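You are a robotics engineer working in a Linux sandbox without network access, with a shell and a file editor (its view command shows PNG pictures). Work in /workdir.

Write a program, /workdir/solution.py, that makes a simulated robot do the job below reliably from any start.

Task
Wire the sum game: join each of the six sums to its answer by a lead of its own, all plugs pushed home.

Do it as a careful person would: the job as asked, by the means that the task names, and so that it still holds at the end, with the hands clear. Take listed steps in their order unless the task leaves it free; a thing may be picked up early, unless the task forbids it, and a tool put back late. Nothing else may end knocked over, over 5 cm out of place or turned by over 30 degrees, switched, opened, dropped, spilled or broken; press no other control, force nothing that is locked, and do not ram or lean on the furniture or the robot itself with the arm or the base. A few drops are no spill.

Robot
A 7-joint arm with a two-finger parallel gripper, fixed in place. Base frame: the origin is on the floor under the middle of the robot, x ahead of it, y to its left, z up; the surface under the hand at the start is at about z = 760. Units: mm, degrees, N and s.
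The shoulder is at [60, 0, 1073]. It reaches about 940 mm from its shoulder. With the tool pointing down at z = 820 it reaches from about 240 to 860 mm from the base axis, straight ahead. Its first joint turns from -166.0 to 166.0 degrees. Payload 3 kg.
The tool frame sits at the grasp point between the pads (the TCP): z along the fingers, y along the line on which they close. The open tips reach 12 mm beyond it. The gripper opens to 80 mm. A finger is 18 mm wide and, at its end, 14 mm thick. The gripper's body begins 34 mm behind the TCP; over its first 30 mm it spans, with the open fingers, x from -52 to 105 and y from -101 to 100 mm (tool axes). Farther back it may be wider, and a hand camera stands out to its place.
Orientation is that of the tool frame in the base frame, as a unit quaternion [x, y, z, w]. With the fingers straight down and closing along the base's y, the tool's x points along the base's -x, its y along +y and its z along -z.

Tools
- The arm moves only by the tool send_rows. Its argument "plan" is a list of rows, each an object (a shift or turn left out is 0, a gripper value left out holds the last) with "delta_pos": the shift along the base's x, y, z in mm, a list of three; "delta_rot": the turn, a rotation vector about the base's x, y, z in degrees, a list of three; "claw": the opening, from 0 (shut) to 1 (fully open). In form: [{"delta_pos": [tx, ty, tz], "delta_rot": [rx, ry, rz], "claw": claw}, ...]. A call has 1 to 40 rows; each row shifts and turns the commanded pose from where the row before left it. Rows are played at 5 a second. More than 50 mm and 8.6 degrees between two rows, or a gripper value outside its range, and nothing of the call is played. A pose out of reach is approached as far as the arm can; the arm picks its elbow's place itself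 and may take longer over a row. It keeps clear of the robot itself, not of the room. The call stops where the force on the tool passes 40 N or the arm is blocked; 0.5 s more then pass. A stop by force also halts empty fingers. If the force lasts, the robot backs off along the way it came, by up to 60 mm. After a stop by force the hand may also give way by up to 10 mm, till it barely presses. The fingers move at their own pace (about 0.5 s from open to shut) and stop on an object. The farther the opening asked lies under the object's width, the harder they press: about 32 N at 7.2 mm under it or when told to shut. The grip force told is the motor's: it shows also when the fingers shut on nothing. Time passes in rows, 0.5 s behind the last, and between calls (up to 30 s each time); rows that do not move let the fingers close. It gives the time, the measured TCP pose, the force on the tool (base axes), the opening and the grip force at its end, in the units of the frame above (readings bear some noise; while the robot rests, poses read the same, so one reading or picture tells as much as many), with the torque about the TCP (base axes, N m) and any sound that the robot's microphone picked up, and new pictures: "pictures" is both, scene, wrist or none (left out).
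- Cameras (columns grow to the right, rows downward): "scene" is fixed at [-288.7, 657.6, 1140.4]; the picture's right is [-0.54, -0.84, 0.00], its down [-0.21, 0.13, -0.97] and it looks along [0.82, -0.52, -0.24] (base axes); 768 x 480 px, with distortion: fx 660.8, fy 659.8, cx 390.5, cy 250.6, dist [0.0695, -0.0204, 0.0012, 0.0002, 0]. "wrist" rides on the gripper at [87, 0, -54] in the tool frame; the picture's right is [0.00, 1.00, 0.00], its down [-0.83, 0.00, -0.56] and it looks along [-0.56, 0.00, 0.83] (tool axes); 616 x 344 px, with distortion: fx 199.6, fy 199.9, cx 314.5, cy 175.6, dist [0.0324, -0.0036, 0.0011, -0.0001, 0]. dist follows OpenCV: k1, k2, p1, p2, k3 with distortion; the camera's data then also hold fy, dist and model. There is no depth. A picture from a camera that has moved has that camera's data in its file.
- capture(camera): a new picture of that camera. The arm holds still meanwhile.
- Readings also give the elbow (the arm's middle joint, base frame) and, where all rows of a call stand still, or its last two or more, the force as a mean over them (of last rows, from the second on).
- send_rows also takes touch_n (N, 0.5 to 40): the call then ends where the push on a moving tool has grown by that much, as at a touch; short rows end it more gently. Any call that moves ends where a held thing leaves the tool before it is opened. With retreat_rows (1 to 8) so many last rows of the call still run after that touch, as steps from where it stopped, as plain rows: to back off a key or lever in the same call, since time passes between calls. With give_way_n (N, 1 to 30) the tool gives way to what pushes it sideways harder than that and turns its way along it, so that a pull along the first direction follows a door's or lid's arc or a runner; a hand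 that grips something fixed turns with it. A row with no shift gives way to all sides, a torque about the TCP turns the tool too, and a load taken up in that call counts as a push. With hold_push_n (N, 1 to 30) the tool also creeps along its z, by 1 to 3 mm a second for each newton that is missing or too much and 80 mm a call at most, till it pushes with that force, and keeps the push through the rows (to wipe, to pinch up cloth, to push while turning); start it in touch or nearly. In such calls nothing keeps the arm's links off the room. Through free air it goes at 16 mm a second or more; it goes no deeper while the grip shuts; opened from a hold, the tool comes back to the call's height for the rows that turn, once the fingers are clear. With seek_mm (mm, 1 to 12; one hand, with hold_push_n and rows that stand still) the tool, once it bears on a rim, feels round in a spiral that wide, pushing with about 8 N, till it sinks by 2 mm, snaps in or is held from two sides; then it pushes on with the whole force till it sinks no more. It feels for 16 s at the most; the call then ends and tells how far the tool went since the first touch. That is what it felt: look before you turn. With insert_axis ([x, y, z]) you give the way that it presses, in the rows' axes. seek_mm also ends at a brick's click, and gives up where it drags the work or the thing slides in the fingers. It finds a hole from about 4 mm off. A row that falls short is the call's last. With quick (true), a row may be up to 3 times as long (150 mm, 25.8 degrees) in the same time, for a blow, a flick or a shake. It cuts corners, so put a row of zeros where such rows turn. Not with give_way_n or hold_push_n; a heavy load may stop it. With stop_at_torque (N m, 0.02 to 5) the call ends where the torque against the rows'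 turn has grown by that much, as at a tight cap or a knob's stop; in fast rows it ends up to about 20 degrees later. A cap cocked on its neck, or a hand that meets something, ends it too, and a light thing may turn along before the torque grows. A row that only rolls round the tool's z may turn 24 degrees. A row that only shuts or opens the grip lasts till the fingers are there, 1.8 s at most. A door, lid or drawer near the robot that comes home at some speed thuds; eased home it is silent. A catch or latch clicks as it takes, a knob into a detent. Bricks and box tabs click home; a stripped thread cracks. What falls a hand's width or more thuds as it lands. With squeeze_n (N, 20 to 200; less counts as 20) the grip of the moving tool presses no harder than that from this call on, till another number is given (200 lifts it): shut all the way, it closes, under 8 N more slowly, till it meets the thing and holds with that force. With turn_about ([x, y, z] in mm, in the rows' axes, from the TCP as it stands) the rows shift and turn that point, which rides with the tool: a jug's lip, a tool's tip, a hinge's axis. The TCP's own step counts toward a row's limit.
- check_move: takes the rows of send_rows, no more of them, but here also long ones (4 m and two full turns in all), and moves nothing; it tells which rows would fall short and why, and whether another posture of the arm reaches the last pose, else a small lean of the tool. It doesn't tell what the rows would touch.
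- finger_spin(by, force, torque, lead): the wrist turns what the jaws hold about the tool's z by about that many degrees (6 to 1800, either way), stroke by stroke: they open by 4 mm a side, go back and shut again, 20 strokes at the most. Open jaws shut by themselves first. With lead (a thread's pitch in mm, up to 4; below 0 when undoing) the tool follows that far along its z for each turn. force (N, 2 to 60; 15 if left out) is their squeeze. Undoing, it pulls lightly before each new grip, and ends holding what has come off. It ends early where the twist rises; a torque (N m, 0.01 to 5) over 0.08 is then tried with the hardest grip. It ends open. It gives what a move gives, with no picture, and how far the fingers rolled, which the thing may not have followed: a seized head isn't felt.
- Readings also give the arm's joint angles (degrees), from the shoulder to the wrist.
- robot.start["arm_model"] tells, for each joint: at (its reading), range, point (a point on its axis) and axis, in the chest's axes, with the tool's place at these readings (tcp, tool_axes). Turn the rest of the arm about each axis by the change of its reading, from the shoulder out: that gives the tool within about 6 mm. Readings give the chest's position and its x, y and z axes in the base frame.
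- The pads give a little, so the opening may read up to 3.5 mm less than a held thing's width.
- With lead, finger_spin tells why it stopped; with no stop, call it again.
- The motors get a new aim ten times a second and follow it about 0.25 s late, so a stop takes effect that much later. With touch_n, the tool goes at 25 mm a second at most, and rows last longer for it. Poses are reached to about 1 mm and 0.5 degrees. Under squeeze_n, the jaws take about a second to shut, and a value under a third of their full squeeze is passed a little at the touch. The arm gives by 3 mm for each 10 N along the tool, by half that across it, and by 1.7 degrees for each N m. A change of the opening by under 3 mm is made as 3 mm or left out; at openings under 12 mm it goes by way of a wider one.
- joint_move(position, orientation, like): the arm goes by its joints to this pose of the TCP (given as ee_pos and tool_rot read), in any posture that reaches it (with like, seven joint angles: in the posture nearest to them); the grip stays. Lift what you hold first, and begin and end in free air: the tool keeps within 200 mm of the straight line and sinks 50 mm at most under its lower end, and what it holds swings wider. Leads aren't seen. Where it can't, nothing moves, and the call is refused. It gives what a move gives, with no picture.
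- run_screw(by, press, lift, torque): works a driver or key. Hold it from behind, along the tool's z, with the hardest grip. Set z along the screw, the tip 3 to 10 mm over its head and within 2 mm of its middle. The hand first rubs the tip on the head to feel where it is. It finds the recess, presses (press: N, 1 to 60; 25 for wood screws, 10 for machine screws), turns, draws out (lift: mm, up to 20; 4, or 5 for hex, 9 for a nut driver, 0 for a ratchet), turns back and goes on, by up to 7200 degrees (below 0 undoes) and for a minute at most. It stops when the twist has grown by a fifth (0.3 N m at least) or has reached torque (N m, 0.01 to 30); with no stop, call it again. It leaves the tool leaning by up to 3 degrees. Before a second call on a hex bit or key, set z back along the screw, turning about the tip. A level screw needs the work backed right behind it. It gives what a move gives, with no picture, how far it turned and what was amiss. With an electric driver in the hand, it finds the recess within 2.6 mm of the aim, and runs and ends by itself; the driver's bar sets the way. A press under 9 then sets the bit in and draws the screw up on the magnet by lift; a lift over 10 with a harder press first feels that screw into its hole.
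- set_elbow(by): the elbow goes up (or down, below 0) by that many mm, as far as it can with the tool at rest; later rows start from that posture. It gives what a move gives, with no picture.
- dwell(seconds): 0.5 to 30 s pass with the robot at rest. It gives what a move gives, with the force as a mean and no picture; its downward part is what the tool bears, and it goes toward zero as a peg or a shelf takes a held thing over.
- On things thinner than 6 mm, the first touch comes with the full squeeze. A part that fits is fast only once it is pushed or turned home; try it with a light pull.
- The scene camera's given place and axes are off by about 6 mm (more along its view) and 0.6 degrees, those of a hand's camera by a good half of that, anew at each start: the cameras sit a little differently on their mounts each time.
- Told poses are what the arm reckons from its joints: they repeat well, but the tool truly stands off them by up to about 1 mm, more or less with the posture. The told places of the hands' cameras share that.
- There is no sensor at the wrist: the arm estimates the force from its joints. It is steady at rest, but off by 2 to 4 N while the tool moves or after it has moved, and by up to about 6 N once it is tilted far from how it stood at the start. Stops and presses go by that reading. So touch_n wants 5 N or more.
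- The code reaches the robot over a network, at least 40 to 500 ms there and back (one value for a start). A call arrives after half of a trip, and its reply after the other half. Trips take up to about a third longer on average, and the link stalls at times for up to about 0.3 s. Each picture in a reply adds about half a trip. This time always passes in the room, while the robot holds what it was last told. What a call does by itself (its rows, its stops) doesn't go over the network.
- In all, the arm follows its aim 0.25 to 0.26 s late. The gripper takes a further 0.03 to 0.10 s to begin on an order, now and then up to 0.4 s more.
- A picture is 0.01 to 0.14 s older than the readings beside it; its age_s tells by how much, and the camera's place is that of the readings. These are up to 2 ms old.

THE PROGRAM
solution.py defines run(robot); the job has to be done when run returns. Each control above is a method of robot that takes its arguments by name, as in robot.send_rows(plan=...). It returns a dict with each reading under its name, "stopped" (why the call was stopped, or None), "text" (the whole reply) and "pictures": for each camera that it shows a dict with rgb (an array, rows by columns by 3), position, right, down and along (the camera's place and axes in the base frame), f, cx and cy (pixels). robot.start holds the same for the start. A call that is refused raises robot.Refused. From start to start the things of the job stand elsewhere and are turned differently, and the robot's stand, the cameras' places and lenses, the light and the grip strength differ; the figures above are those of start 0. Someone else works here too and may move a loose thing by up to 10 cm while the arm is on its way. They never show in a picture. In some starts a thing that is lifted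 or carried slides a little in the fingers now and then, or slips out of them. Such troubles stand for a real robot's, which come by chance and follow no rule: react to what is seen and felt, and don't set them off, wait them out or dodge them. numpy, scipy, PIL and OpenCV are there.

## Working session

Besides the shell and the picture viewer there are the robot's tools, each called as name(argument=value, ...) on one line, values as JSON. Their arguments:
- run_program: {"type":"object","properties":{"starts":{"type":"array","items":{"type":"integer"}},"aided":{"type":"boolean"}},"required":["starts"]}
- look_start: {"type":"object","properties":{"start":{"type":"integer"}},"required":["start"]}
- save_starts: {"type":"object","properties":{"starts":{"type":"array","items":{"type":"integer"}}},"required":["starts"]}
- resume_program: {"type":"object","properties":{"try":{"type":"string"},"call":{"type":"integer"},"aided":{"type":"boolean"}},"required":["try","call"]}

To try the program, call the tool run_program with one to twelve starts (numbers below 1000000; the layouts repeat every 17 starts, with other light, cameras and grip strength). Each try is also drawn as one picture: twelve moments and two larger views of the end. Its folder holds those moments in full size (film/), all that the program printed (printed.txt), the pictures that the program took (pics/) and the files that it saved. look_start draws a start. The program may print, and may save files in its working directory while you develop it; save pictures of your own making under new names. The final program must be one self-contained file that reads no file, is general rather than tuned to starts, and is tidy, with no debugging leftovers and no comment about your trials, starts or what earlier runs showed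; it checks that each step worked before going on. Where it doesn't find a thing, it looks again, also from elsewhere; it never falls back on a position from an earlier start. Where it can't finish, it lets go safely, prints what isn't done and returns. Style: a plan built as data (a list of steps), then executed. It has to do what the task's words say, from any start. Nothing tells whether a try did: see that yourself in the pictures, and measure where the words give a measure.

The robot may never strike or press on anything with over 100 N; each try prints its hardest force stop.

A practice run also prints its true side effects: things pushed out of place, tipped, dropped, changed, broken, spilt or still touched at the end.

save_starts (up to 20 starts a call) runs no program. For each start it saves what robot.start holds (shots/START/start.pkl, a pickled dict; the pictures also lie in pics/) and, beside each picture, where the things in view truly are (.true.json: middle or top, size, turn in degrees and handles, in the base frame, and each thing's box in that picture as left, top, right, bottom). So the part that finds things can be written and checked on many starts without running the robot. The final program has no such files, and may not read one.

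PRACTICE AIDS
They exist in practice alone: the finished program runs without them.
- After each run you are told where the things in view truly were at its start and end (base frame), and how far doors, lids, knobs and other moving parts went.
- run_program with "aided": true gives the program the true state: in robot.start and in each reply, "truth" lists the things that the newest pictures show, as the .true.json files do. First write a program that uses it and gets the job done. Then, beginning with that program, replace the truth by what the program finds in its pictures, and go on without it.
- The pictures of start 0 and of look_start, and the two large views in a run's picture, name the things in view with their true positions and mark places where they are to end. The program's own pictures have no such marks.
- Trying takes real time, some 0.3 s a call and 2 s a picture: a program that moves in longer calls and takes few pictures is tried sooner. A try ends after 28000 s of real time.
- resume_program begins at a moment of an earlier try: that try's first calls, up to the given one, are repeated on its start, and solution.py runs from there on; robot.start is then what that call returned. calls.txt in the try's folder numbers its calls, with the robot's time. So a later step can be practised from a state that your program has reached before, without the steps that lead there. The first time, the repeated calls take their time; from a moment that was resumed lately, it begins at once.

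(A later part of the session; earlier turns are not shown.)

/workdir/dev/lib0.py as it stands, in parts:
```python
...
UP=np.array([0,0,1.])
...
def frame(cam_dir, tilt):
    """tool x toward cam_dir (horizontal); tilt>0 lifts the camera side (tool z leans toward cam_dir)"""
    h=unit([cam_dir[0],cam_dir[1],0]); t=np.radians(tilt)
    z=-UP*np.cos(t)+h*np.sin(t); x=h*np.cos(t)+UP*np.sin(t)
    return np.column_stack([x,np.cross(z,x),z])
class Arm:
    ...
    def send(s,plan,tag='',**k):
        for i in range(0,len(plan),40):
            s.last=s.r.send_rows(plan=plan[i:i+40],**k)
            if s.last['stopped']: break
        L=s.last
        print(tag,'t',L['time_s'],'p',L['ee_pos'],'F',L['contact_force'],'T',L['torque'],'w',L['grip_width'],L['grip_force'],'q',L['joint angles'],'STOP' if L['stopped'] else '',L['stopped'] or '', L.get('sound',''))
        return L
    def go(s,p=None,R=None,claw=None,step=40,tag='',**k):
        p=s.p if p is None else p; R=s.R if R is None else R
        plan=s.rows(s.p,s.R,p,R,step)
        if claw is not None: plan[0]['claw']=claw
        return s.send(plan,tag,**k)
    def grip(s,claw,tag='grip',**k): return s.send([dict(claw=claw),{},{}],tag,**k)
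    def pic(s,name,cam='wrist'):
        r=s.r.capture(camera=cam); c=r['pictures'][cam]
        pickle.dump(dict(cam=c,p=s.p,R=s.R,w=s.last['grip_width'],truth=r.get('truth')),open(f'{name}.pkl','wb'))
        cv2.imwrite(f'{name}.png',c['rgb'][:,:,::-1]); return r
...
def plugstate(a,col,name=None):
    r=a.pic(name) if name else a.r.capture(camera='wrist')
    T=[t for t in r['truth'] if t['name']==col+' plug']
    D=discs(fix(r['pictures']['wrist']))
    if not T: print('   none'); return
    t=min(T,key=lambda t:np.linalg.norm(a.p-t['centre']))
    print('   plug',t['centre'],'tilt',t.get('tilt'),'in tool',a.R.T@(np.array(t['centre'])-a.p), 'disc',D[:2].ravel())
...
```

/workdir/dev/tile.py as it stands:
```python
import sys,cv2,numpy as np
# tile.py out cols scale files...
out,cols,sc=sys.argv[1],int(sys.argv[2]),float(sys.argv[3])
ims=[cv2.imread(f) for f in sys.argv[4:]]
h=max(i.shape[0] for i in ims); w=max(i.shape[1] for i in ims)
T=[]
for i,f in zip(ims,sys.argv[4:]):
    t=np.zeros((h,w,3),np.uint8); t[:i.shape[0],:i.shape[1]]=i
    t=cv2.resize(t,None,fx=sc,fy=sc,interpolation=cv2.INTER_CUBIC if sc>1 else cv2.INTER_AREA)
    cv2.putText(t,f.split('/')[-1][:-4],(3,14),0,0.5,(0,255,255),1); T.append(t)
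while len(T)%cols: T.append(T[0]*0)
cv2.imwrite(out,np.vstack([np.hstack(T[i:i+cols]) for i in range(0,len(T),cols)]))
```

run_program(starts=[0], aided=true)

```text
start 0: the program ran to its end; ended at 33 s after 36 calls; force stops 0; side effects: qz red lead b is still touched; picture: runs/005_start0/film.png
truly, at the start (base frame, mm): red lead middle [454.0, 529.0, 772.0]; red plug middle [435.0, 430.0, 775.0], turned 105.0 degrees; red plug middle [473.0, 430.0, 775.0], turned 171.0 degrees; blue lead middle [529.0, 530.0, 772.0]; blue plug middle [511.0, 430.0, 775.0], turned 158.0 degrees; blue plug middle [549.0, 431.0, 775.0], turned 82.0 degrees; green lead middle [606.0, 530.0, 772.0]; green plug middle [587.0, 431.0, 775.0], turned 16.0 degrees; green plug middle [625.0, 431.0, 775.0], turned 168.0 degrees; orange lead middle [457.0, -100.0, 772.0]; orange plug middle [438.0, -1.0, 775.0], turned 146.0 degrees; orange plug middle [475.0, -1.0, 775.0], turned 13.0 degrees; purple lead middle [533.0, -100.0, 772.0]; purple plug middle [514.0, -1.0, 775.0], turned 147.0 degrees; purple plug middle [551.0, 0.0, 775.0], turned 13.0 degrees; black lead middle [609.0, -99.0, 772.0]
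truly, at the end (base frame, mm): red lead middle [556.0, 421.0, 822.0]; red plug middle [437.0, 421.0, 775.0], turned 105.0 degrees; red plug middle [562.0, 337.0, 833.0], turned -95.0 degrees; blue lead middle [529.0, 530.0, 772.0]; blue plug middle [511.0, 430.0, 775.0], turned 144.0 degrees; blue plug middle [549.0, 431.0, 775.0], turned 82.0 degrees; green lead middle [606.0, 530.0, 772.0]; green plug middle [587.0, 431.0, 775.0], turned 16.0 degrees; green plug middle [625.0, 431.0, 775.0], turned 168.0 degrees; orange lead middle [457.0, -100.0, 772.0]; orange plug middle [438.0, -1.0, 775.0], turned 146.0 degrees; orange plug middle [475.0, -1.0, 775.0], turned 13.0 degrees; purple lead middle [533.0, -100.0, 772.0]; purple plug middle [514.0, -1.0, 775.0], turned 147.0 degrees; purple plug middle [551.0, 0.0, 775.0], turned 13.0 degrees; black lead middle [609.0, -99.0, 772.0]
 tool [-3.24 -0.61 10.92] disc [538.82 338.31 582.47 335.07]
 t 18.1 p [562.0, 376.8, 827.6] F [-0.6, 5.9, -1.0] T [-0.16, -0.01, -0.01] w 10.9 19.2 q [15.1, 36.0, 22.7, 109.0, -21.2, 39.1, -39.2]   
   plug [563.0, 380.0, 816.0] tilt 34 in tool [-3.22 -0.97 11.6 ] disc [539.04 337.3  582.79 333.99]
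 t 19.6 p [561.9, 373.5, 829.6] F [0.3, 3.0, -2.6] T [-0.02, 0.01, 0.06] w 10.9 19.8 q [14.7, 35.5, 22.8, 109.4, -21.1, 39.2, -39.5]   
   plug [563.0, 378.0, 818.0] tilt 27 in tool [-4.54 -1.07 11.59] disc [539.26 337.19 583.2  333.81]
 t 21.0 p [561.9, 371.5, 831.2] F [-0.8, 3.9, -2.1] T [-0.17, -0.04, 0.08] w 11.2 20.0 q [14.2, 35.2, 23.1, 109.9, -20.9, 39.0, -40.3]   
   plug [563.0, 377.0, 820.0] tilt 23 in tool [-5.46 -1.13 11.22] disc [538.7  337.31 582.66 333.96]
 t 22.4 p [562.1, 367.8, 832.7] F [-2.7, 5.1, -1.8] T [-0.24, -0.06, 0.0] w 11.2 20.4 q [13.8, 34.7, 23.2, 110.4, -20.8, 38.9, -40.7]   
   plug [563.0, 374.0, 821.0] tilt 15 in tool [-6.16 -0.93 11.72] disc [538.95 336.94 582.8  333.62]
 t 23.7 p [562.0, 365.5, 833.4] F [-0.3, 4.3, -0.7] T [-0.13, 0.0, 0.0] w 11.2 20.3 q [14.0, 34.4, 22.9, 110.6, -21.0, 39.1, -40.0]   
   plug [563.0, 372.0, 821.0] tilt 11 in tool [-6.57 -0.95 12.37] disc [538.96 337.31 582.96 333.97]
 t 25.3 p [561.8, 373.6, 832.3] F [-0.7, 0.2, 0.3] T [-0.19, -0.01, 0.09] w 10.9 31.9 q [14.5, 35.3, 23.1, 109.3, -20.7, 39.8, -39.9]   
   plug [563.0, 380.0, 820.0] tilt 11 in tool [-6.42 -1.23 12.29] disc [539.04 336.99 582.76 333.66]
 t 26.7 p [562.2, 373.9, 849.6] F [-2.4, 0.9, -1.8] T [-0.28, -0.26, -0.03] w 10.9 32.2 q [13.9, 33.5, 23.9, 109.4, -19.7, 41.5, -40.5]   
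 t 28.0 p [562.4, 331.3, 850.4] F [-1.9, 1.1, -1.9] T [-0.28, -0.29, 0.05] w 10.9 32.2 q [9.9, 29.7, 23.8, 115.8, -19.4, 37.8, -43.5]   
   plug [563.0, 338.0, 838.0] tilt 11 in tool [-6.67 -0.48 12.42] disc [538.79 337.07 582.61 333.62]
touch t 31.5 p [562.6, 330.0, 841.0] F [-1.4, 1.2, 1.0] T [-0.24, -0.19, 0.05] w 10.9 32.1 q [10.1, 30.7, 23.4, 115.7, -20.1, 37.0, -43.6] STOP stopped in row 13: the force on the tool changed by as much as was asked; the commanded pose now lies on the row's line, as far along as the tool got 
   plug [563.0, 337.0, 829.0] tilt 11 in tool [-7.01 -0.35 11.99] disc [538.86 337.11 582.74 333.55]
 t 32.5 p [561.1, 330.0, 844.9] F [-0.3, 0.2, -0.8] T [-0.11, -0.03, 0.04] w 10.9 32.3 q [9.9, 30.3, 23.8, 115.5, -19.2, 38.2, -43.7]   
   plug [562.0, 337.0, 833.0] tilt 11 in tool [-7.04 -0.95 11.87] disc [538.74 336.8  582.55 333.41]
```

```bash
cd /workdir/runs/005_start0; cut -c1-200 printed.txt | sed 's/ q \[.*\]//; s/ T \[[^]]*\]//' | head -14; tail -2 calls.txt;  python3 /workdir/dev/tile.py /workdir/v/a.png 2 1 w0.png w374.png w365.png w3.png
```

```text
 t 3.2 p [474.0, 437.2, 894.1] F [-1.3, 1.7, -0.9] w 23.4 0.2   
 t 4.5 p [472.3, 436.4, 799.8] F [-2.6, 2.5, -1.9] w 23.4 0.0   
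down t 6.5 p [473.1, 435.6, 784.6] F [-2.3, 3.3, -2.0] w 23.4 0.0   
grip t 8.1 p [473.2, 435.8, 784.4] F [-0.8, 2.9, -1.6] w 10.9 15.6   
   plug [474.0, 430.0, 775.0] tilt 90 in tool [-2.93 -0.81 10.65] disc [539.17 340.7  582.97 337.49]
 t 9.7 p [472.7, 436.6, 829.7] F [-1.6, 1.5, -3.4] w 10.9 16.6   
   plug [474.0, 432.0, 821.0] tilt 90 in tool [-3.22 -1.3   9.3 ] disc [539.59 340.92 583.5  337.6 ]
 t 12.1 p [563.0, 400.6, 840.4] F [-1.6, -1.5, -0.6] w 10.6 18.8   
 t 13.4 p [562.0, 387.8, 823.0] F [-0.2, 0.1, -0.9] w 10.6 18.1   
   plug [563.0, 390.0, 813.0] tilt 47 in tool [-2.21 -1.02 10.  ] disc [539.11 341.52 582.79 338.18]
 t 15.0 p [561.9, 385.6, 823.5] F [1.3, 4.7, -1.1] w 10.6 19.0   
   plug [562.0, 388.0, 813.0] tilt 46 in tool [-2.37 -0.11 10.51] disc [539.23 341.49 582.97 338.14]
 t 16.6 p [561.4, 379.7, 825.9] F [-0.7, 5.5, -1.4] w 10.9 19.5   
   plug [562.0, 383.0, 815.0] tilt 38 in tool [-3.24 -0.61 10.92] disc [538.82 338.31 582.47 335.07]
35 32.5 s send_rows
36 32.6 s capture
```

View /workdir/v/a.png

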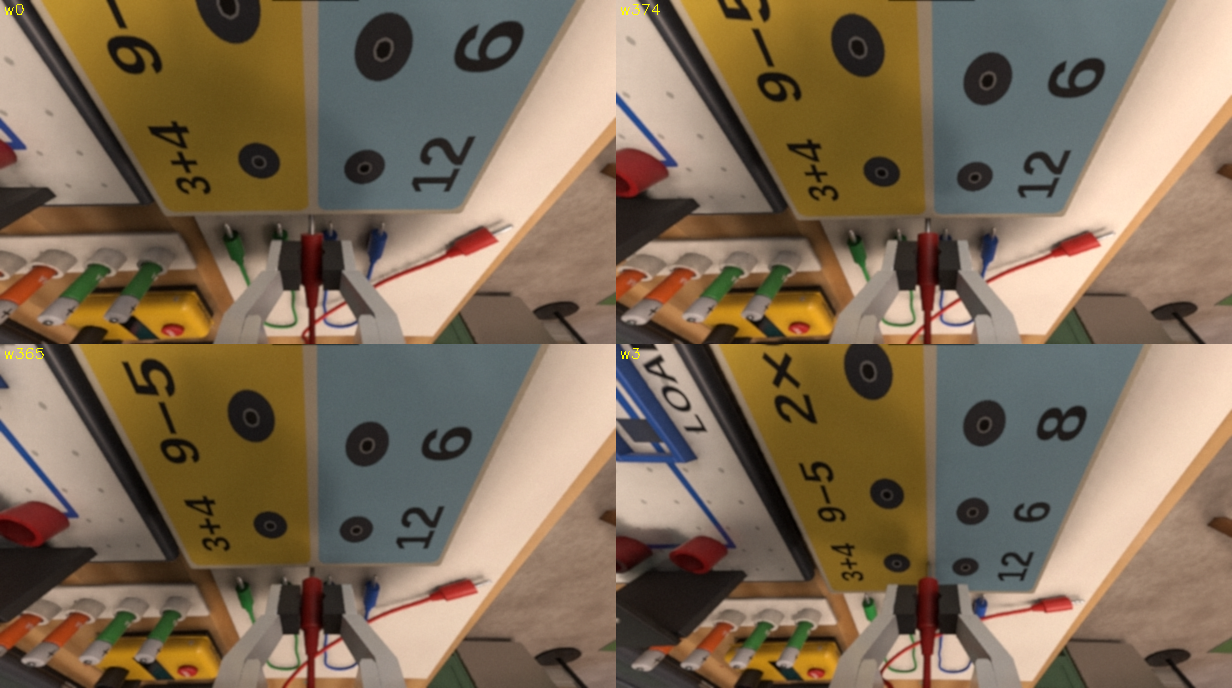

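```bash
cd /workdir; cat > dev/e5.py <<'EOF'
def run(robot):
    a=Arm(robot); a.last=robot.send_rows(plan=[{}])
    R=frame([0,-1],-11); tip=np.array([-2.3,0,36.0]); S=np.array([582.7,333.6,804.7])
    a.go(S+UP*8-R@tip,R,step=10); plugstate(a,'red','a0')
    for k,(dx,dy) in enumerate([(-4,0),(-3,0),(-2,0),(-1,0),(0,0),(1,0),(2,0),(3,0)]):
        T=S+[dx,dy,0]-R@tip
        a.go(T+UP*3,R,step=3); a.go(T+UP*3,R,step=3)
        a.go(T-UP*5,R,step=0.7,touch_n=6,tag=f'TOUCH {dx},{dy}'); print('   tip',a.p+a.R@tip-S); plugstate(a,'red',f'a{k+1}')
        a.go(T+UP*3,R,step=3)
    T=S+[-0.5,0,0]-R@tip
    a.go(T+UP*3,R,step=3)
    for z in (0,-2,-4,-6,-8,-10,-12,-14,-16,-18):
        a.go(T+UP*z,R,step=1,tag=f'PUSH {z}'); print('   tip',a.p+a.R@tip-S); plugstate(a,'red',f'b{-z}')
        if a.last['contact_force'][2]>30: break
    a.grip(0.3); a.go(a.p+UP*50,step=10); plugstate(a,'red','c'); a.pic('sc','scene')
EOF
cat dev/lib0.py dev/e5.py > solution.py
```

```text
(no output)
```

resume_program(try="runs/005_start0", call=36, aided=true)

```text
start 0: the program ran to its end; ended at 99 s after 68 calls; force stops 0; side effects: none; picture: runs/006_start0/film.png
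truly, at the start (base frame, mm): red lead middle [454.0, 529.0, 772.0]; red plug middle [435.0, 430.0, 775.0], turned 105.0 degrees; red plug middle [473.0, 430.0, 775.0], turned 171.0 degrees; blue lead middle [529.0, 530.0, 772.0]; blue plug middle [511.0, 430.0, 775.0], turned 158.0 degrees; blue plug middle [549.0, 431.0, 775.0], turned 82.0 degrees; green lead middle [606.0, 530.0, 772.0]; green plug middle [587.0, 431.0, 775.0], turned 16.0 degrees; green plug middle [625.0, 431.0, 775.0], turned 168.0 degrees; orange lead middle [457.0, -100.0, 772.0]; orange plug middle [438.0, -1.0, 775.0], turned 146.0 degrees; orange plug middle [475.0, -1.0, 775.0], turned 13.0 degrees; purple lead middle [533.0, -100.0, 772.0]; purple plug middle [514.0, -1.0, 775.0], turned 147.0 degrees; purple plug middle [551.0, 0.0, 775.0], turned 13.0 degrees; black lead middle [609.0, -99.0, 772.0]
truly, at the end (base frame, mm): red lead middle [564.0, 413.0, 813.0]; red plug middle [437.0, 419.0, 776.0], turned 100.0 degrees; red plug middle [583.0, 333.0, 816.0], turned -95.0 degrees; blue lead middle [529.0, 530.0, 772.0]; blue plug middle [511.0, 430.0, 775.0], turned 144.0 degrees; blue plug middle [549.0, 431.0, 775.0], turned 82.0 degrees; green lead middle [606.0, 530.0, 772.0]; green plug middle [587.0, 431.0, 775.0], turned 16.0 degrees; green plug middle [625.0, 431.0, 775.0], turned 168.0 degrees; orange lead middle [457.0, -100.0, 772.0]; orange plug middle [438.0, -1.0, 775.0], turned 146.0 degrees; orange plug middle [475.0, -1.0, 775.0], turned 13.0 degrees; purple lead middle [533.0, -100.0, 772.0]; purple plug middle [514.0, -1.0, 775.0], turned 147.0 degrees; purple plug middle [551.0, 0.0, 775.0], turned 13.0 degrees; black lead middle [609.0, -99.0, 772.0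]
.9, -0.6, 4.9] T [0.05, -0.26, 0.04] w 10.9 31.7 q [1.7, 33.6, 28.8, 116.6, -12.3, 29.1, -53.5]   
   tip [-0.02  0.5  -3.68]
   plug [583.0, 334.0, 825.0] tilt 1 in tool [-6.56 -0.27 12.4 ] disc [538.58 337.45 538.89 295.32]
PUSH -6 t 85.4 p [582.5, 324.9, 835.1] F [-1.0, 1.0, 8.3] T [0.04, -0.27, -0.04] w 10.9 32.3 q [1.1, 33.7, 29.2, 117.1, -12.2, 28.1, -54.4]   
   tip [-0.02  0.55 -4.47]
   plug [583.0, 333.0, 825.0] tilt 0 in tool [-5.98 -0.47 11.48] disc [538.34 337.86 538.69 295.6 ]
PUSH -8 t 87.1 p [582.6, 324.5, 832.0] F [2.6, 3.2, 5.8] T [0.05, -0.17, -0.02] w 10.9 32.1 q [0.9, 34.2, 29.3, 116.9, -12.0, 28.1, -54.7]   
   tip [-0.18  0.3  -7.53]
   plug [583.0, 333.0, 822.0] tilt 1 in tool [-6.34 -0.45 11.49] disc [538.57 337.33 538.88 295.19]
PUSH -10 t 88.5 p [582.2, 324.5, 831.2] F [3.8, 1.7, 9.4] T [0.06, -0.11, 0.03] w 10.9 31.9 q [1.5, 34.2, 28.7, 116.8, -12.4, 28.1, -53.7]   
   tip [-0.42 -0.   -8.41]
   plug [583.0, 333.0, 821.0] tilt 1 in tool [-6.41 -0.74 11.63] disc [538.68 337.34 538.99 295.22]
PUSH -12 t 90.2 p [582.3, 324.4, 829.9] F [1.6, 0.7, 16.4] T [0.05, -0.05, 0.04] w 10.9 31.6 q [1.5, 34.3, 28.7, 116.8, -12.6, 27.8, -54.1]   
   tip [-0.28 -0.1  -9.71]
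   plug [583.0, 333.0, 820.0] tilt 1 in tool [-6.56 -0.7  11.36] disc [538.55 337.53 538.84 295.35]
PUSH -14 t 92.0 p [582.4, 324.3, 825.9] F [0.8, -0.3, 15.4] T [0.1, -0.12, 0.05] w 10.9 31.5 q [1.7, 34.9, 28.5, 116.6, -12.6, 27.6, -53.7]   
   tip [ -0.33  -0.1  -13.68]
   plug [583.0, 333.0, 816.0] tilt 0 in tool [-6.63 -0.58 11.39] disc [538.7  337.15 539.06 295.05]
PUSH -16 t 93.5 p [582.5, 324.4, 825.8] F [-0.6, -0.2, 19.6] T [0.02, -0.13, 0.01] w 10.9 31.7 q [1.7, 34.9, 28.5, 116.6, -12.8, 27.5, -54.1]   
   tip [ -0.07  -0.   -13.78]
   plug [583.0, 333.0, 816.0] tilt 0 in tool [-6.55 -0.48 11.28] disc [538.55 337.33 538.88 295.19]
PUSH -18 t 95.3 p [582.4, 324.8, 823.6] F [0.6, -1.0, 25.5] T [-0.06, 0.04, 0.08] w 11.2 32.2 q [1.8, 35.3, 28.4, 116.4, -12.7, 27.5, -53.8]   
   tip [ -0.38   0.45 -15.97]
   plug [583.0, 333.0, 815.0] tilt 0 in tool [-6.38 -0.61 10.03] disc [538.55 337.97 538.9  295.63]
grip t 97.4 p [582.6, 325.1, 823.1] F [-0.6, -1.7, -0.1] T [0.01, -0.1, 0.09] w 24.1 0.1 q [1.7, 35.3, 28.4, 116.4, -12.6, 27.6, -53.9]   
 t 99.0 p [579.7, 323.7, 861.5] F [0.2, 0.1, -1.9] T [-0.15, -0.05, 0.0] w 24.1 0.1 q [-0.1, 30.4, 30.9, 117.3, -10.3, 32.3, -54.6]   
   plug [583.0, 333.0, 816.0] tilt 0 in tool [-0.97 -3.8  46.39] disc [537.52 337.02 538.   295.  ]
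```

```bash
cd /workdir/runs/006_start0; grep -A2 "TOUCH\|PUSH 0\|PUSH -2\|PUSH -4" printed.txt | cut -c1-150 | sed 's/ q \[.*\]//; s/ T \[[^]]*\]//; s/disc.*//' | grep -v "^--" | paste - - - ;  python3 /workdir/dev/tile.py /workdir/v/a.png 2 1.2 a0.png b0.png b18.png c.png sc.png
```

```text
TOUCH -4,0 t 39.3 p [578.8, 324.4, 839.8] F [-0.9, -0.5, 0.0] w 10.9 31.7 STOP 	   tip [-3.91  0.05  0.23]	   plug [580.0, 333.0, 829.0] tilt 0 in tool [-6.34 -1.21 12.26] 
TOUCH -3,0 t 44.5 p [579.2, 324.8, 839.9] F [-1.5, 0.4, 0.8] w 10.9 32.3 STOP s	   tip [-3.37  0.45  0.33]	   plug [580.0, 333.0, 829.0] tilt 0 in tool [-5.93 -0.74 12.29] 
TOUCH -2,0 t 49.6 p [580.3, 324.2, 839.9] F [-1.3, -0.5, -0.5] w 10.9 31.7 STOP	   tip [-2.52 -0.35  0.28]	   plug [581.0, 333.0, 829.0] tilt 1 in tool [-6.58 -0.75 12.36] 
TOUCH -1,0 t 55.3 p [582.6, 325.0, 836.1] F [0.0, 0.8, 4.3] w 10.9 31.7   	   tip [-0.01  0.55 -3.49]	   plug [584.0, 334.0, 826.0] tilt 0 in tool [-6.9  -1.38 11.64] 
TOUCH 0,0 t 61.7 p [582.6, 324.9, 836.4] F [-0.3, -2.0, 0.5] w 10.9 32.7 STOP stop	   tip [-0.09  0.45 -3.19]	   plug [583.0, 334.0, 826.0] tilt 0 in tool [-6.94 -0.39 11.95] 
TOUCH 1,0 t 67.5 p [583.7, 324.7, 839.2] F [-0.3, -0.9, 0.6] w 10.9 31.9 STOP stop	   tip [ 1.02  0.15 -0.42]	   plug [585.0, 333.0, 829.0] tilt 0 in tool [-6.23 -1.28 11.58] 
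TOUCH 2,0 t 72.5 p [584.8, 324.0, 839.8] F [-0.9, -1.0, 0.0] w 10.9 32.2 STOP sto	   tip [ 2.12 -0.55  0.18]	   plug [586.0, 333.0, 829.0] tilt 0 in tool [-6.8  -1.18 12.3 ] 
TOUCH 3,0 t 77.7 p [585.3, 324.4, 839.8] F [-2.6, -1.2, 0.7] w 10.9 32.0 STOP s	   tip [ 2.62 -0.15  0.18]	   plug [586.0, 333.0, 829.0] tilt 0 in tool [-6.41 -0.68 12.23] 
PUSH 0 t 81.2 p [582.2, 323.7, 839.0] F [0.1, 1.1, 0.0] w 10.9 32.3   	   tip [-0.42 -0.9  -0.63]	   plug [583.0, 333.0, 829.0] tilt 1 in tool [-7.27 -0.74 11.57] 
PUSH -2 t 82.4 p [582.0, 324.6, 838.6] F [0.4, -0.2, 2.3] w 10.9 32.0   	   tip [-0.83  0.45 -0.91]	   plug [583.0, 333.0, 828.0] tilt 0 in tool [-6.11 -1.06 12.06] 
PUSH -4 t 84.0 p [582.7, 325.3, 836.0] F [-0.9, -0.6, 4.9] w 10.9 31.7   	   tip [-0.02  0.5  -3.68]	   plug [583.0, 334.0, 825.0] tilt 1 in tool [-6.56 -0.27 12.4 ] 
```

View /workdir/v/a.png

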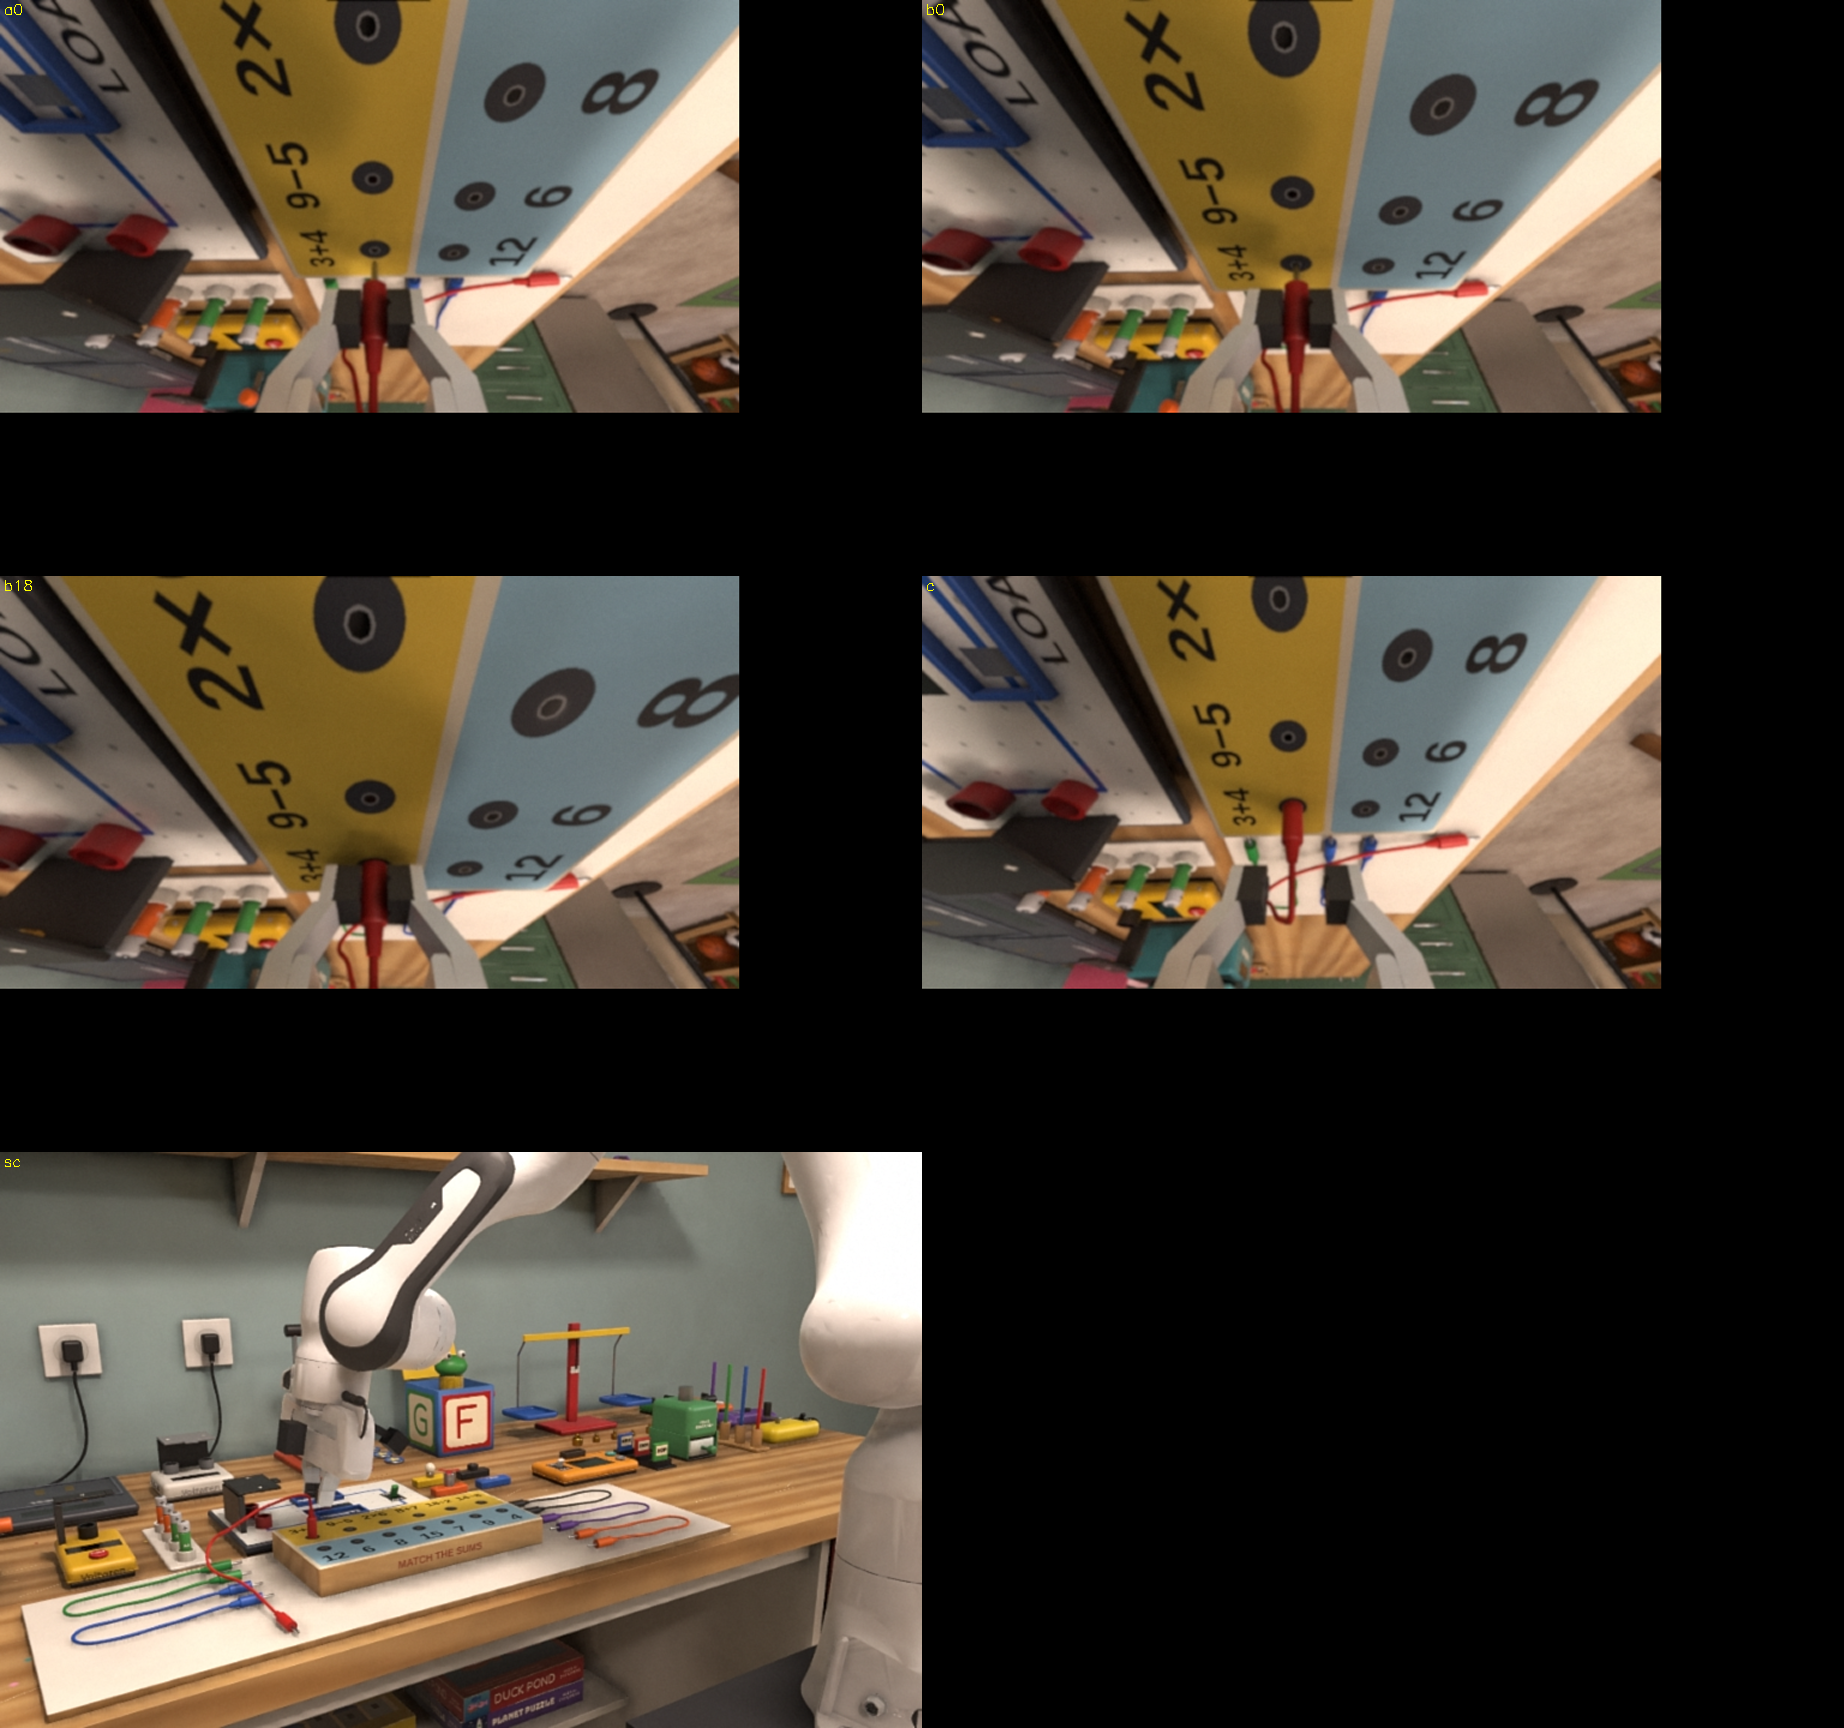

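```bash
cd /workdir; cat > dev/e6.py <<'EOF'
def run(robot):
    a=Arm(robot); a.last=robot.send_rows(plan=[{}])
    R=frame([0,-1],-11); tip=np.array([-2.3,0,36.0]); S=np.array([582.7,333.6,804.7])
    a.go(S+UP*8-R@tip,R,step=10)
    for k,(dx,dy) in enumerate([(-2.5,0),(0,2.5),(0,-2.5)]):
        T=S+[dx,dy,0]-R@tip
        a.go(T+UP*2,R,step=3)
        t0=a.last['time_s']
        L=a.send([{}]*3,'SEEK',hold_push_n=10,seek_mm=4,insert_axis=[0,0,-1]); print('   tip',a.p+a.R@tip-S,L['time_s']-t0, L['text'].split('\n')[-2:]); plugstate(a,'red',f'a{k+1}')
        a.go(a.p+UP*14,R,step=3,tag='pull'); plugstate(a,'red')
    # angle error of 6 degrees
    R2=frame([0,-1],-5); T=S+[0,0,0]-R2@tip
    a.go(T+UP*2,R2,step=3)
    L=a.send([{}]*3,'SEEK6',hold_push_n=22,seek_mm=4,insert_axis=[0,0,-1]); print('   tip',a.p+a.R@tip-S, L['text'].split('\n')[-2:]); plugstate(a,'red','b')
    a.grip(0.3); plugstate(a,'red')
    # press on the shoulder
    R=frame([0,-1],0); P=np.array([S[0],S[1],805+25+12+6])
    a.go(a.p+UP*12,step=4); a.go(P,R,step=4); a.grip(0.11); plugstate(a,'red','c')
    a.go(P-UP*16,R,step=1,touch_n=30,tag='PRESS'); plugstate(a,'red','d')
    a.grip(0.3); a.go(a.p+UP*80,step=10); plugstate(a,'red')
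    R=frame([-1,0],30)
    for i,y in enumerate((560,460,360,215,70,-30,-130)):
        a.go([660,y*0.9,960],R); a.pic(f'o{i}')
    # fine positioning
    R=frame([-1,0],0); a.go([500,215,900],R)
    for d in (0.3,0.3,0.3,0.3,-0.3,-0.3,-0.3,-0.3,1,1,-1,-1,0,0):
        a.send([dict(delta_pos=[d,d,0]),{}],f'fine{d}')
    # is the mat fixed?
    a.go([385,215,790],R,claw=0); a.go([385,215,775],R,step=5); a.pic('m0'); a.go([405,215,775],R,step=1,touch_n=15,tag='mat edge'); a.pic('m1')
    a.go([385,215,790],R); a.go([385,215,900],R)
EOF
cat dev/lib0.py dev/e6.py > solution.py
```

```text
(no output)
```

resume_program(try="runs/005_start0", call=36, aided=true)

```text
start 0: the program ran to its end; ended at 143 s after 67 calls; force stops 0; side effects: none; picture: runs/007_start0/film.png
truly, at the start (base frame, mm): red lead middle [454.0, 529.0, 772.0]; red plug middle [435.0, 430.0, 775.0], turned 105.0 degrees; red plug middle [473.0, 430.0, 775.0], turned 171.0 degrees; blue lead middle [529.0, 530.0, 772.0]; blue plug middle [511.0, 430.0, 775.0], turned 158.0 degrees; blue plug middle [549.0, 431.0, 775.0], turned 82.0 degrees; green lead middle [606.0, 530.0, 772.0]; green plug middle [587.0, 431.0, 775.0], turned 16.0 degrees; green plug middle [625.0, 431.0, 775.0], turned 168.0 degrees; orange lead middle [457.0, -100.0, 772.0]; orange plug middle [438.0, -1.0, 775.0], turned 146.0 degrees; orange plug middle [475.0, -1.0, 775.0], turned 13.0 degrees; purple lead middle [533.0, -100.0, 772.0]; purple plug middle [514.0, -1.0, 775.0], turned 147.0 degrees; purple plug middle [551.0, 0.0, 775.0], turned 13.0 degrees; black lead middle [609.0, -99.0, 772.0]
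truly, at the end (base frame, mm): red lead middle [562.0, 443.0, 784.0]; red plug middle [440.0, 412.0, 776.0], turned -83.0 degrees; red plug middle [589.0, 338.0, 811.0], turned -21.0 degrees; blue lead middle [530.0, 530.0, 772.0]; blue plug middle [512.0, 430.0, 775.0], turned 175.0 degrees; blue plug middle [550.0, 431.0, 775.0], turned 98.0 degrees; green lead middle [606.0, 530.0, 772.0]; green plug middle [588.0, 431.0, 775.0], turned 74.0 degrees; green plug middle [626.0, 431.0, 775.0], turned 162.0 degrees; orange lead middle [457.0, -100.0, 772.0]; orange plug middle [438.0, -1.0, 775.0], turned 71.0 degrees; orange plug middle [476.0, -1.0, 775.0], turned 20.0 degrees; purple lead middle [533.0, -100.0, 772.0]; purple plug middle [514.0, -1.0, 775.0], turned 70.0 degrees; purple plug middle [552.0, 0.0, 775.0], turned 20.0 degrees; black lead middle [609.0, -99.0, 772.0]
23.2 p [500.8, 215.2, 899.9] F [-0.7, -1.2, -1.5] T [-0.07, -0.06, 0.11] w 23.8 0.0 q [17.3, 6.6, 8.5, 139.3, -1.6, 34.0, 27.0]   
fine0.3 t 124.2 p [501.5, 216.4, 899.9] F [-0.4, -1.1, -0.3] T [-0.04, -0.06, 0.1] w 23.8 0.1 q [17.4, 6.7, 8.6, 139.1, -1.6, 34.1, 27.1]   
fine-0.3 t 125.2 p [501.0, 215.4, 899.7] F [-0.3, -1.3, -0.3] T [0.02, -0.02, 0.14] w 23.8 0.0 q [17.3, 6.6, 8.5, 139.3, -1.5, 34.0, 27.0]   
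fine-0.3 t 126.2 p [501.0, 215.5, 899.6] F [-0.3, -1.4, -0.4] T [0.02, -0.02, 0.14] w 23.8 0.0 q [17.4, 6.6, 8.5, 139.3, -1.6, 34.0, 27.0]   
fine-0.3 t 127.3 p [500.5, 214.5, 899.8] F [-0.7, 0.4, 0.1] T [-0.12, -0.05, 0.13] w 23.8 0.0 q [17.3, 6.5, 8.5, 139.4, -1.5, 34.0, 26.9]   
fine-0.3 t 128.3 p [500.5, 214.5, 899.8] F [-0.7, 0.4, 0.1] T [-0.11, -0.05, 0.13] w 23.8 0.1 q [17.3, 6.5, 8.5, 139.4, -1.5, 34.0, 26.9]   
fine1 t 129.3 p [500.9, 215.6, 899.7] F [-1.1, 0.8, -0.4] T [-0.17, -0.15, 0.14] w 23.8 0.0 q [17.4, 6.6, 8.5, 139.3, -1.6, 34.0, 27.0]   
fine1 t 130.4 p [502.3, 216.7, 900.1] F [-0.6, -0.4, -0.9] T [-0.05, -0.1, 0.18] w 23.8 0.0 q [17.4, 6.8, 8.6, 138.9, -1.6, 34.2, 27.1]   
fine-1 t 131.4 p [501.8, 215.8, 900.0] F [-0.5, 0.4, -1.1] T [-0.09, -0.08, 0.11] w 23.8 0.1 q [17.3, 6.7, 8.5, 139.1, -1.6, 34.1, 27.0]   
fine-1 t 132.4 p [500.8, 214.4, 899.7] F [0.7, 0.6, -0.4] T [-0.05, 0.04, 0.09] w 23.8 0.0 q [17.3, 6.5, 8.5, 139.4, -1.5, 34.0, 26.9]   
fine0 t 133.4 p [500.8, 214.5, 899.7] F [0.7, 0.5, -0.4] T [-0.05, 0.03, 0.09] w 23.8 0.0 q [17.3, 6.5, 8.5, 139.4, -1.5, 34.0, 26.9]   
fine0 t 134.4 p [500.8, 214.5, 899.7] F [0.7, 0.5, -0.4] T [-0.05, 0.04, 0.09] w 23.8 0.1 q [17.3, 6.5, 8.5, 139.4, -1.5, 34.0, 26.9]   
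 t 135.9 p [384.1, 215.4, 789.7] F [0.4, -0.3, 0.4] T [-0.01, 0.03, 0.08] w 0.0 25.0 q [24.9, 13.6, 6.5, 156.4, -9.8, 10.3, 40.8]   
 t 137.1 p [385.9, 214.8, 775.5] F [-0.6, 1.5, 1.0] T [-0.19, -0.18, 0.08] w 0.0 25.0 q [25.7, 16.8, 5.1, 155.6, -10.8, 7.9, 41.6]   
mat edge t 140.6 p [393.1, 214.2, 775.6] F [-2.3, 0.6, 0.6] T [-0.13, -0.29, 0.07] w 0.0 24.6 q [24.7, 17.2, 5.6, 154.4, -10.4, 9.0, 40.4] STOP stopped in row 13: the force on the tool changed by as much as was asked; the commanded pose now lies on the row's line, as far along as the tool got 
 t 141.6 p [384.7, 215.5, 790.1] F [-0.7, 1.6, -1.3] T [-0.15, -0.03, 0.03] w 0.0 24.8 q [24.9, 13.7, 6.4, 156.7, -9.9, 9.1, 40.9]   
 t 142.8 p [384.7, 214.9, 899.7] F [-1.3, 0.6, -1.4] T [-0.09, -0.09, -0.02] w 0.0 24.9 q [21.7, -8.1, 12.4, 157.8, 3.3, 30.4, 31.1]
```

```bash
cd /workdir/runs/007_start0; cut -c1-330 printed.txt | sed 's/ q \[[^]]*\]//; s/ T \[[^]]*\]//; s/; the commanded.*//' | grep -v "^ t " | head -24
```

```text
SEEK t 40.3 p [582.8, 324.5, 831.2] F [-0.6, -0.7, 0.8] w 10.9 32.0 STOP stopped in row 3: it sank and bears again, or is held from two sides
   tip [ 0.14  0.59 -8.25] 4.299999999999997 ['chest axes: [[1.0, 0.0, 0.0], [0.0, 1.0, 0.0], [0.0, 0.0, 1.0]]', 'stopped in row 3: it sank and bears again, or is held from two sides
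   plug [584.0, 333.0, 821.0] tilt 0 in tool [-6.21 -1.19 11.74] disc [538.57 337.39 538.95 295.45]
pull t 42.2 p [582.7, 325.0, 845.0] F [-0.4, 0.5, -1.4] w 10.9 31.7   
   plug [584.0, 333.0, 835.0] tilt 1 in tool [-6.   -1.32 11.31] disc [538.85 337.08 539.15 295.07]
SEEK t 61.0 p [579.7, 324.6, 828.0] F [-3.7, -7.2, 6.9] w 10.6 31.8   
   tip [ -3.39   0.45 -11.51] 17.6 ['chest position: [-0.4, -0.3, 1073.0]', 'chest axes: [[1.0, 0.0, 0.0003], [0.0, 1.0, 0.0002], [-0.0003, -0.0002, 1.0]]']
   plug [580.0, 333.0, 821.0] tilt 3 in tool [-6.83 -0.38  8.53] disc [535.43 335.79 580.03 331.94]
pull t 62.8 p [579.7, 326.7, 839.0] F [0.5, 0.5, -2.1] w 10.9 32.3   
   plug [580.0, 335.0, 831.0] tilt 4 in tool [-6.66 -0.29  9.41] disc [534.88 337.05 535.55 294.86]
SEEK t 81.7 p [581.0, 318.8, 827.1] F [-1.3, 0.3, 9.0] w 10.9 31.9   
   tip [ -1.47  -5.65 -12.49] 17.400000000000006 ['chest position: [-0.3, -0.2, 1073.0]', 'chest axes: [[1.0, 0.0, 0.0002], [0.0, 1.0, 0.0001], [-0.0002, -0.0001, 1.0]]']
   plug [582.0, 326.0, 821.0] tilt 50 in tool [-5.9  -0.93  7.37] disc [535.22 336.74 535.96 294.55]
pull t 83.7 p [581.0, 317.5, 836.4] F [-2.0, -0.5, -1.2] w 10.9 32.1   
   plug [582.0, 325.0, 831.0] tilt 50 in tool [-6.33 -1.05  6.73] disc [535.08 336.9  535.81 294.69]
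SEEK6 t 91.7 p [581.8, 331.9, 818.5] F [0.0, 0.3, -1.1] w 10.9 32.1 STOP stopped in row 3: it sank and bears again, or is held from two sides
   tip [ -0.79   3.14 -21.95] ['chest axes: [[1.0, 0.0, 0.0], [0.0, 1.0, 0.0], [0.0, 0.0, 1.0]]', 'stopped in row 3: it sank and bears again, or is held from two sides
   plug [583.0, 339.0, 813.0] tilt 81 in tool [-6.7  -1.17  5.99] disc [535.59 336.53 536.28 294.42]
grip t 93.3 p [581.8, 332.0, 818.6] F [0.3, 0.4, -1.9] w 24.1 0.0   
   plug [588.0, 339.0, 811.0] tilt 88 in tool [-6.43 -6.15  8.13] disc [535.59 336.45 536.27 294.34]
grip t 97.8 p [582.8, 333.7, 847.3] F [-1.6, -2.1, -1.7] w 7.9 0.0   
   plug [589.0, 338.0, 811.0] tilt 90 in tool [-4.11 -6.19 36.32] disc [535.27 336.61 535.9  294.47]
PRESS t 101.9 p [583.2, 334.5, 831.8] F [-0.9, -0.5, -0.1] w 7.9 0.1   
   plug [589.0, 338.0, 811.0] tilt 90 in tool [-3.58 -5.91 20.76] disc [535.31 336.6  535.93 294.46]
```

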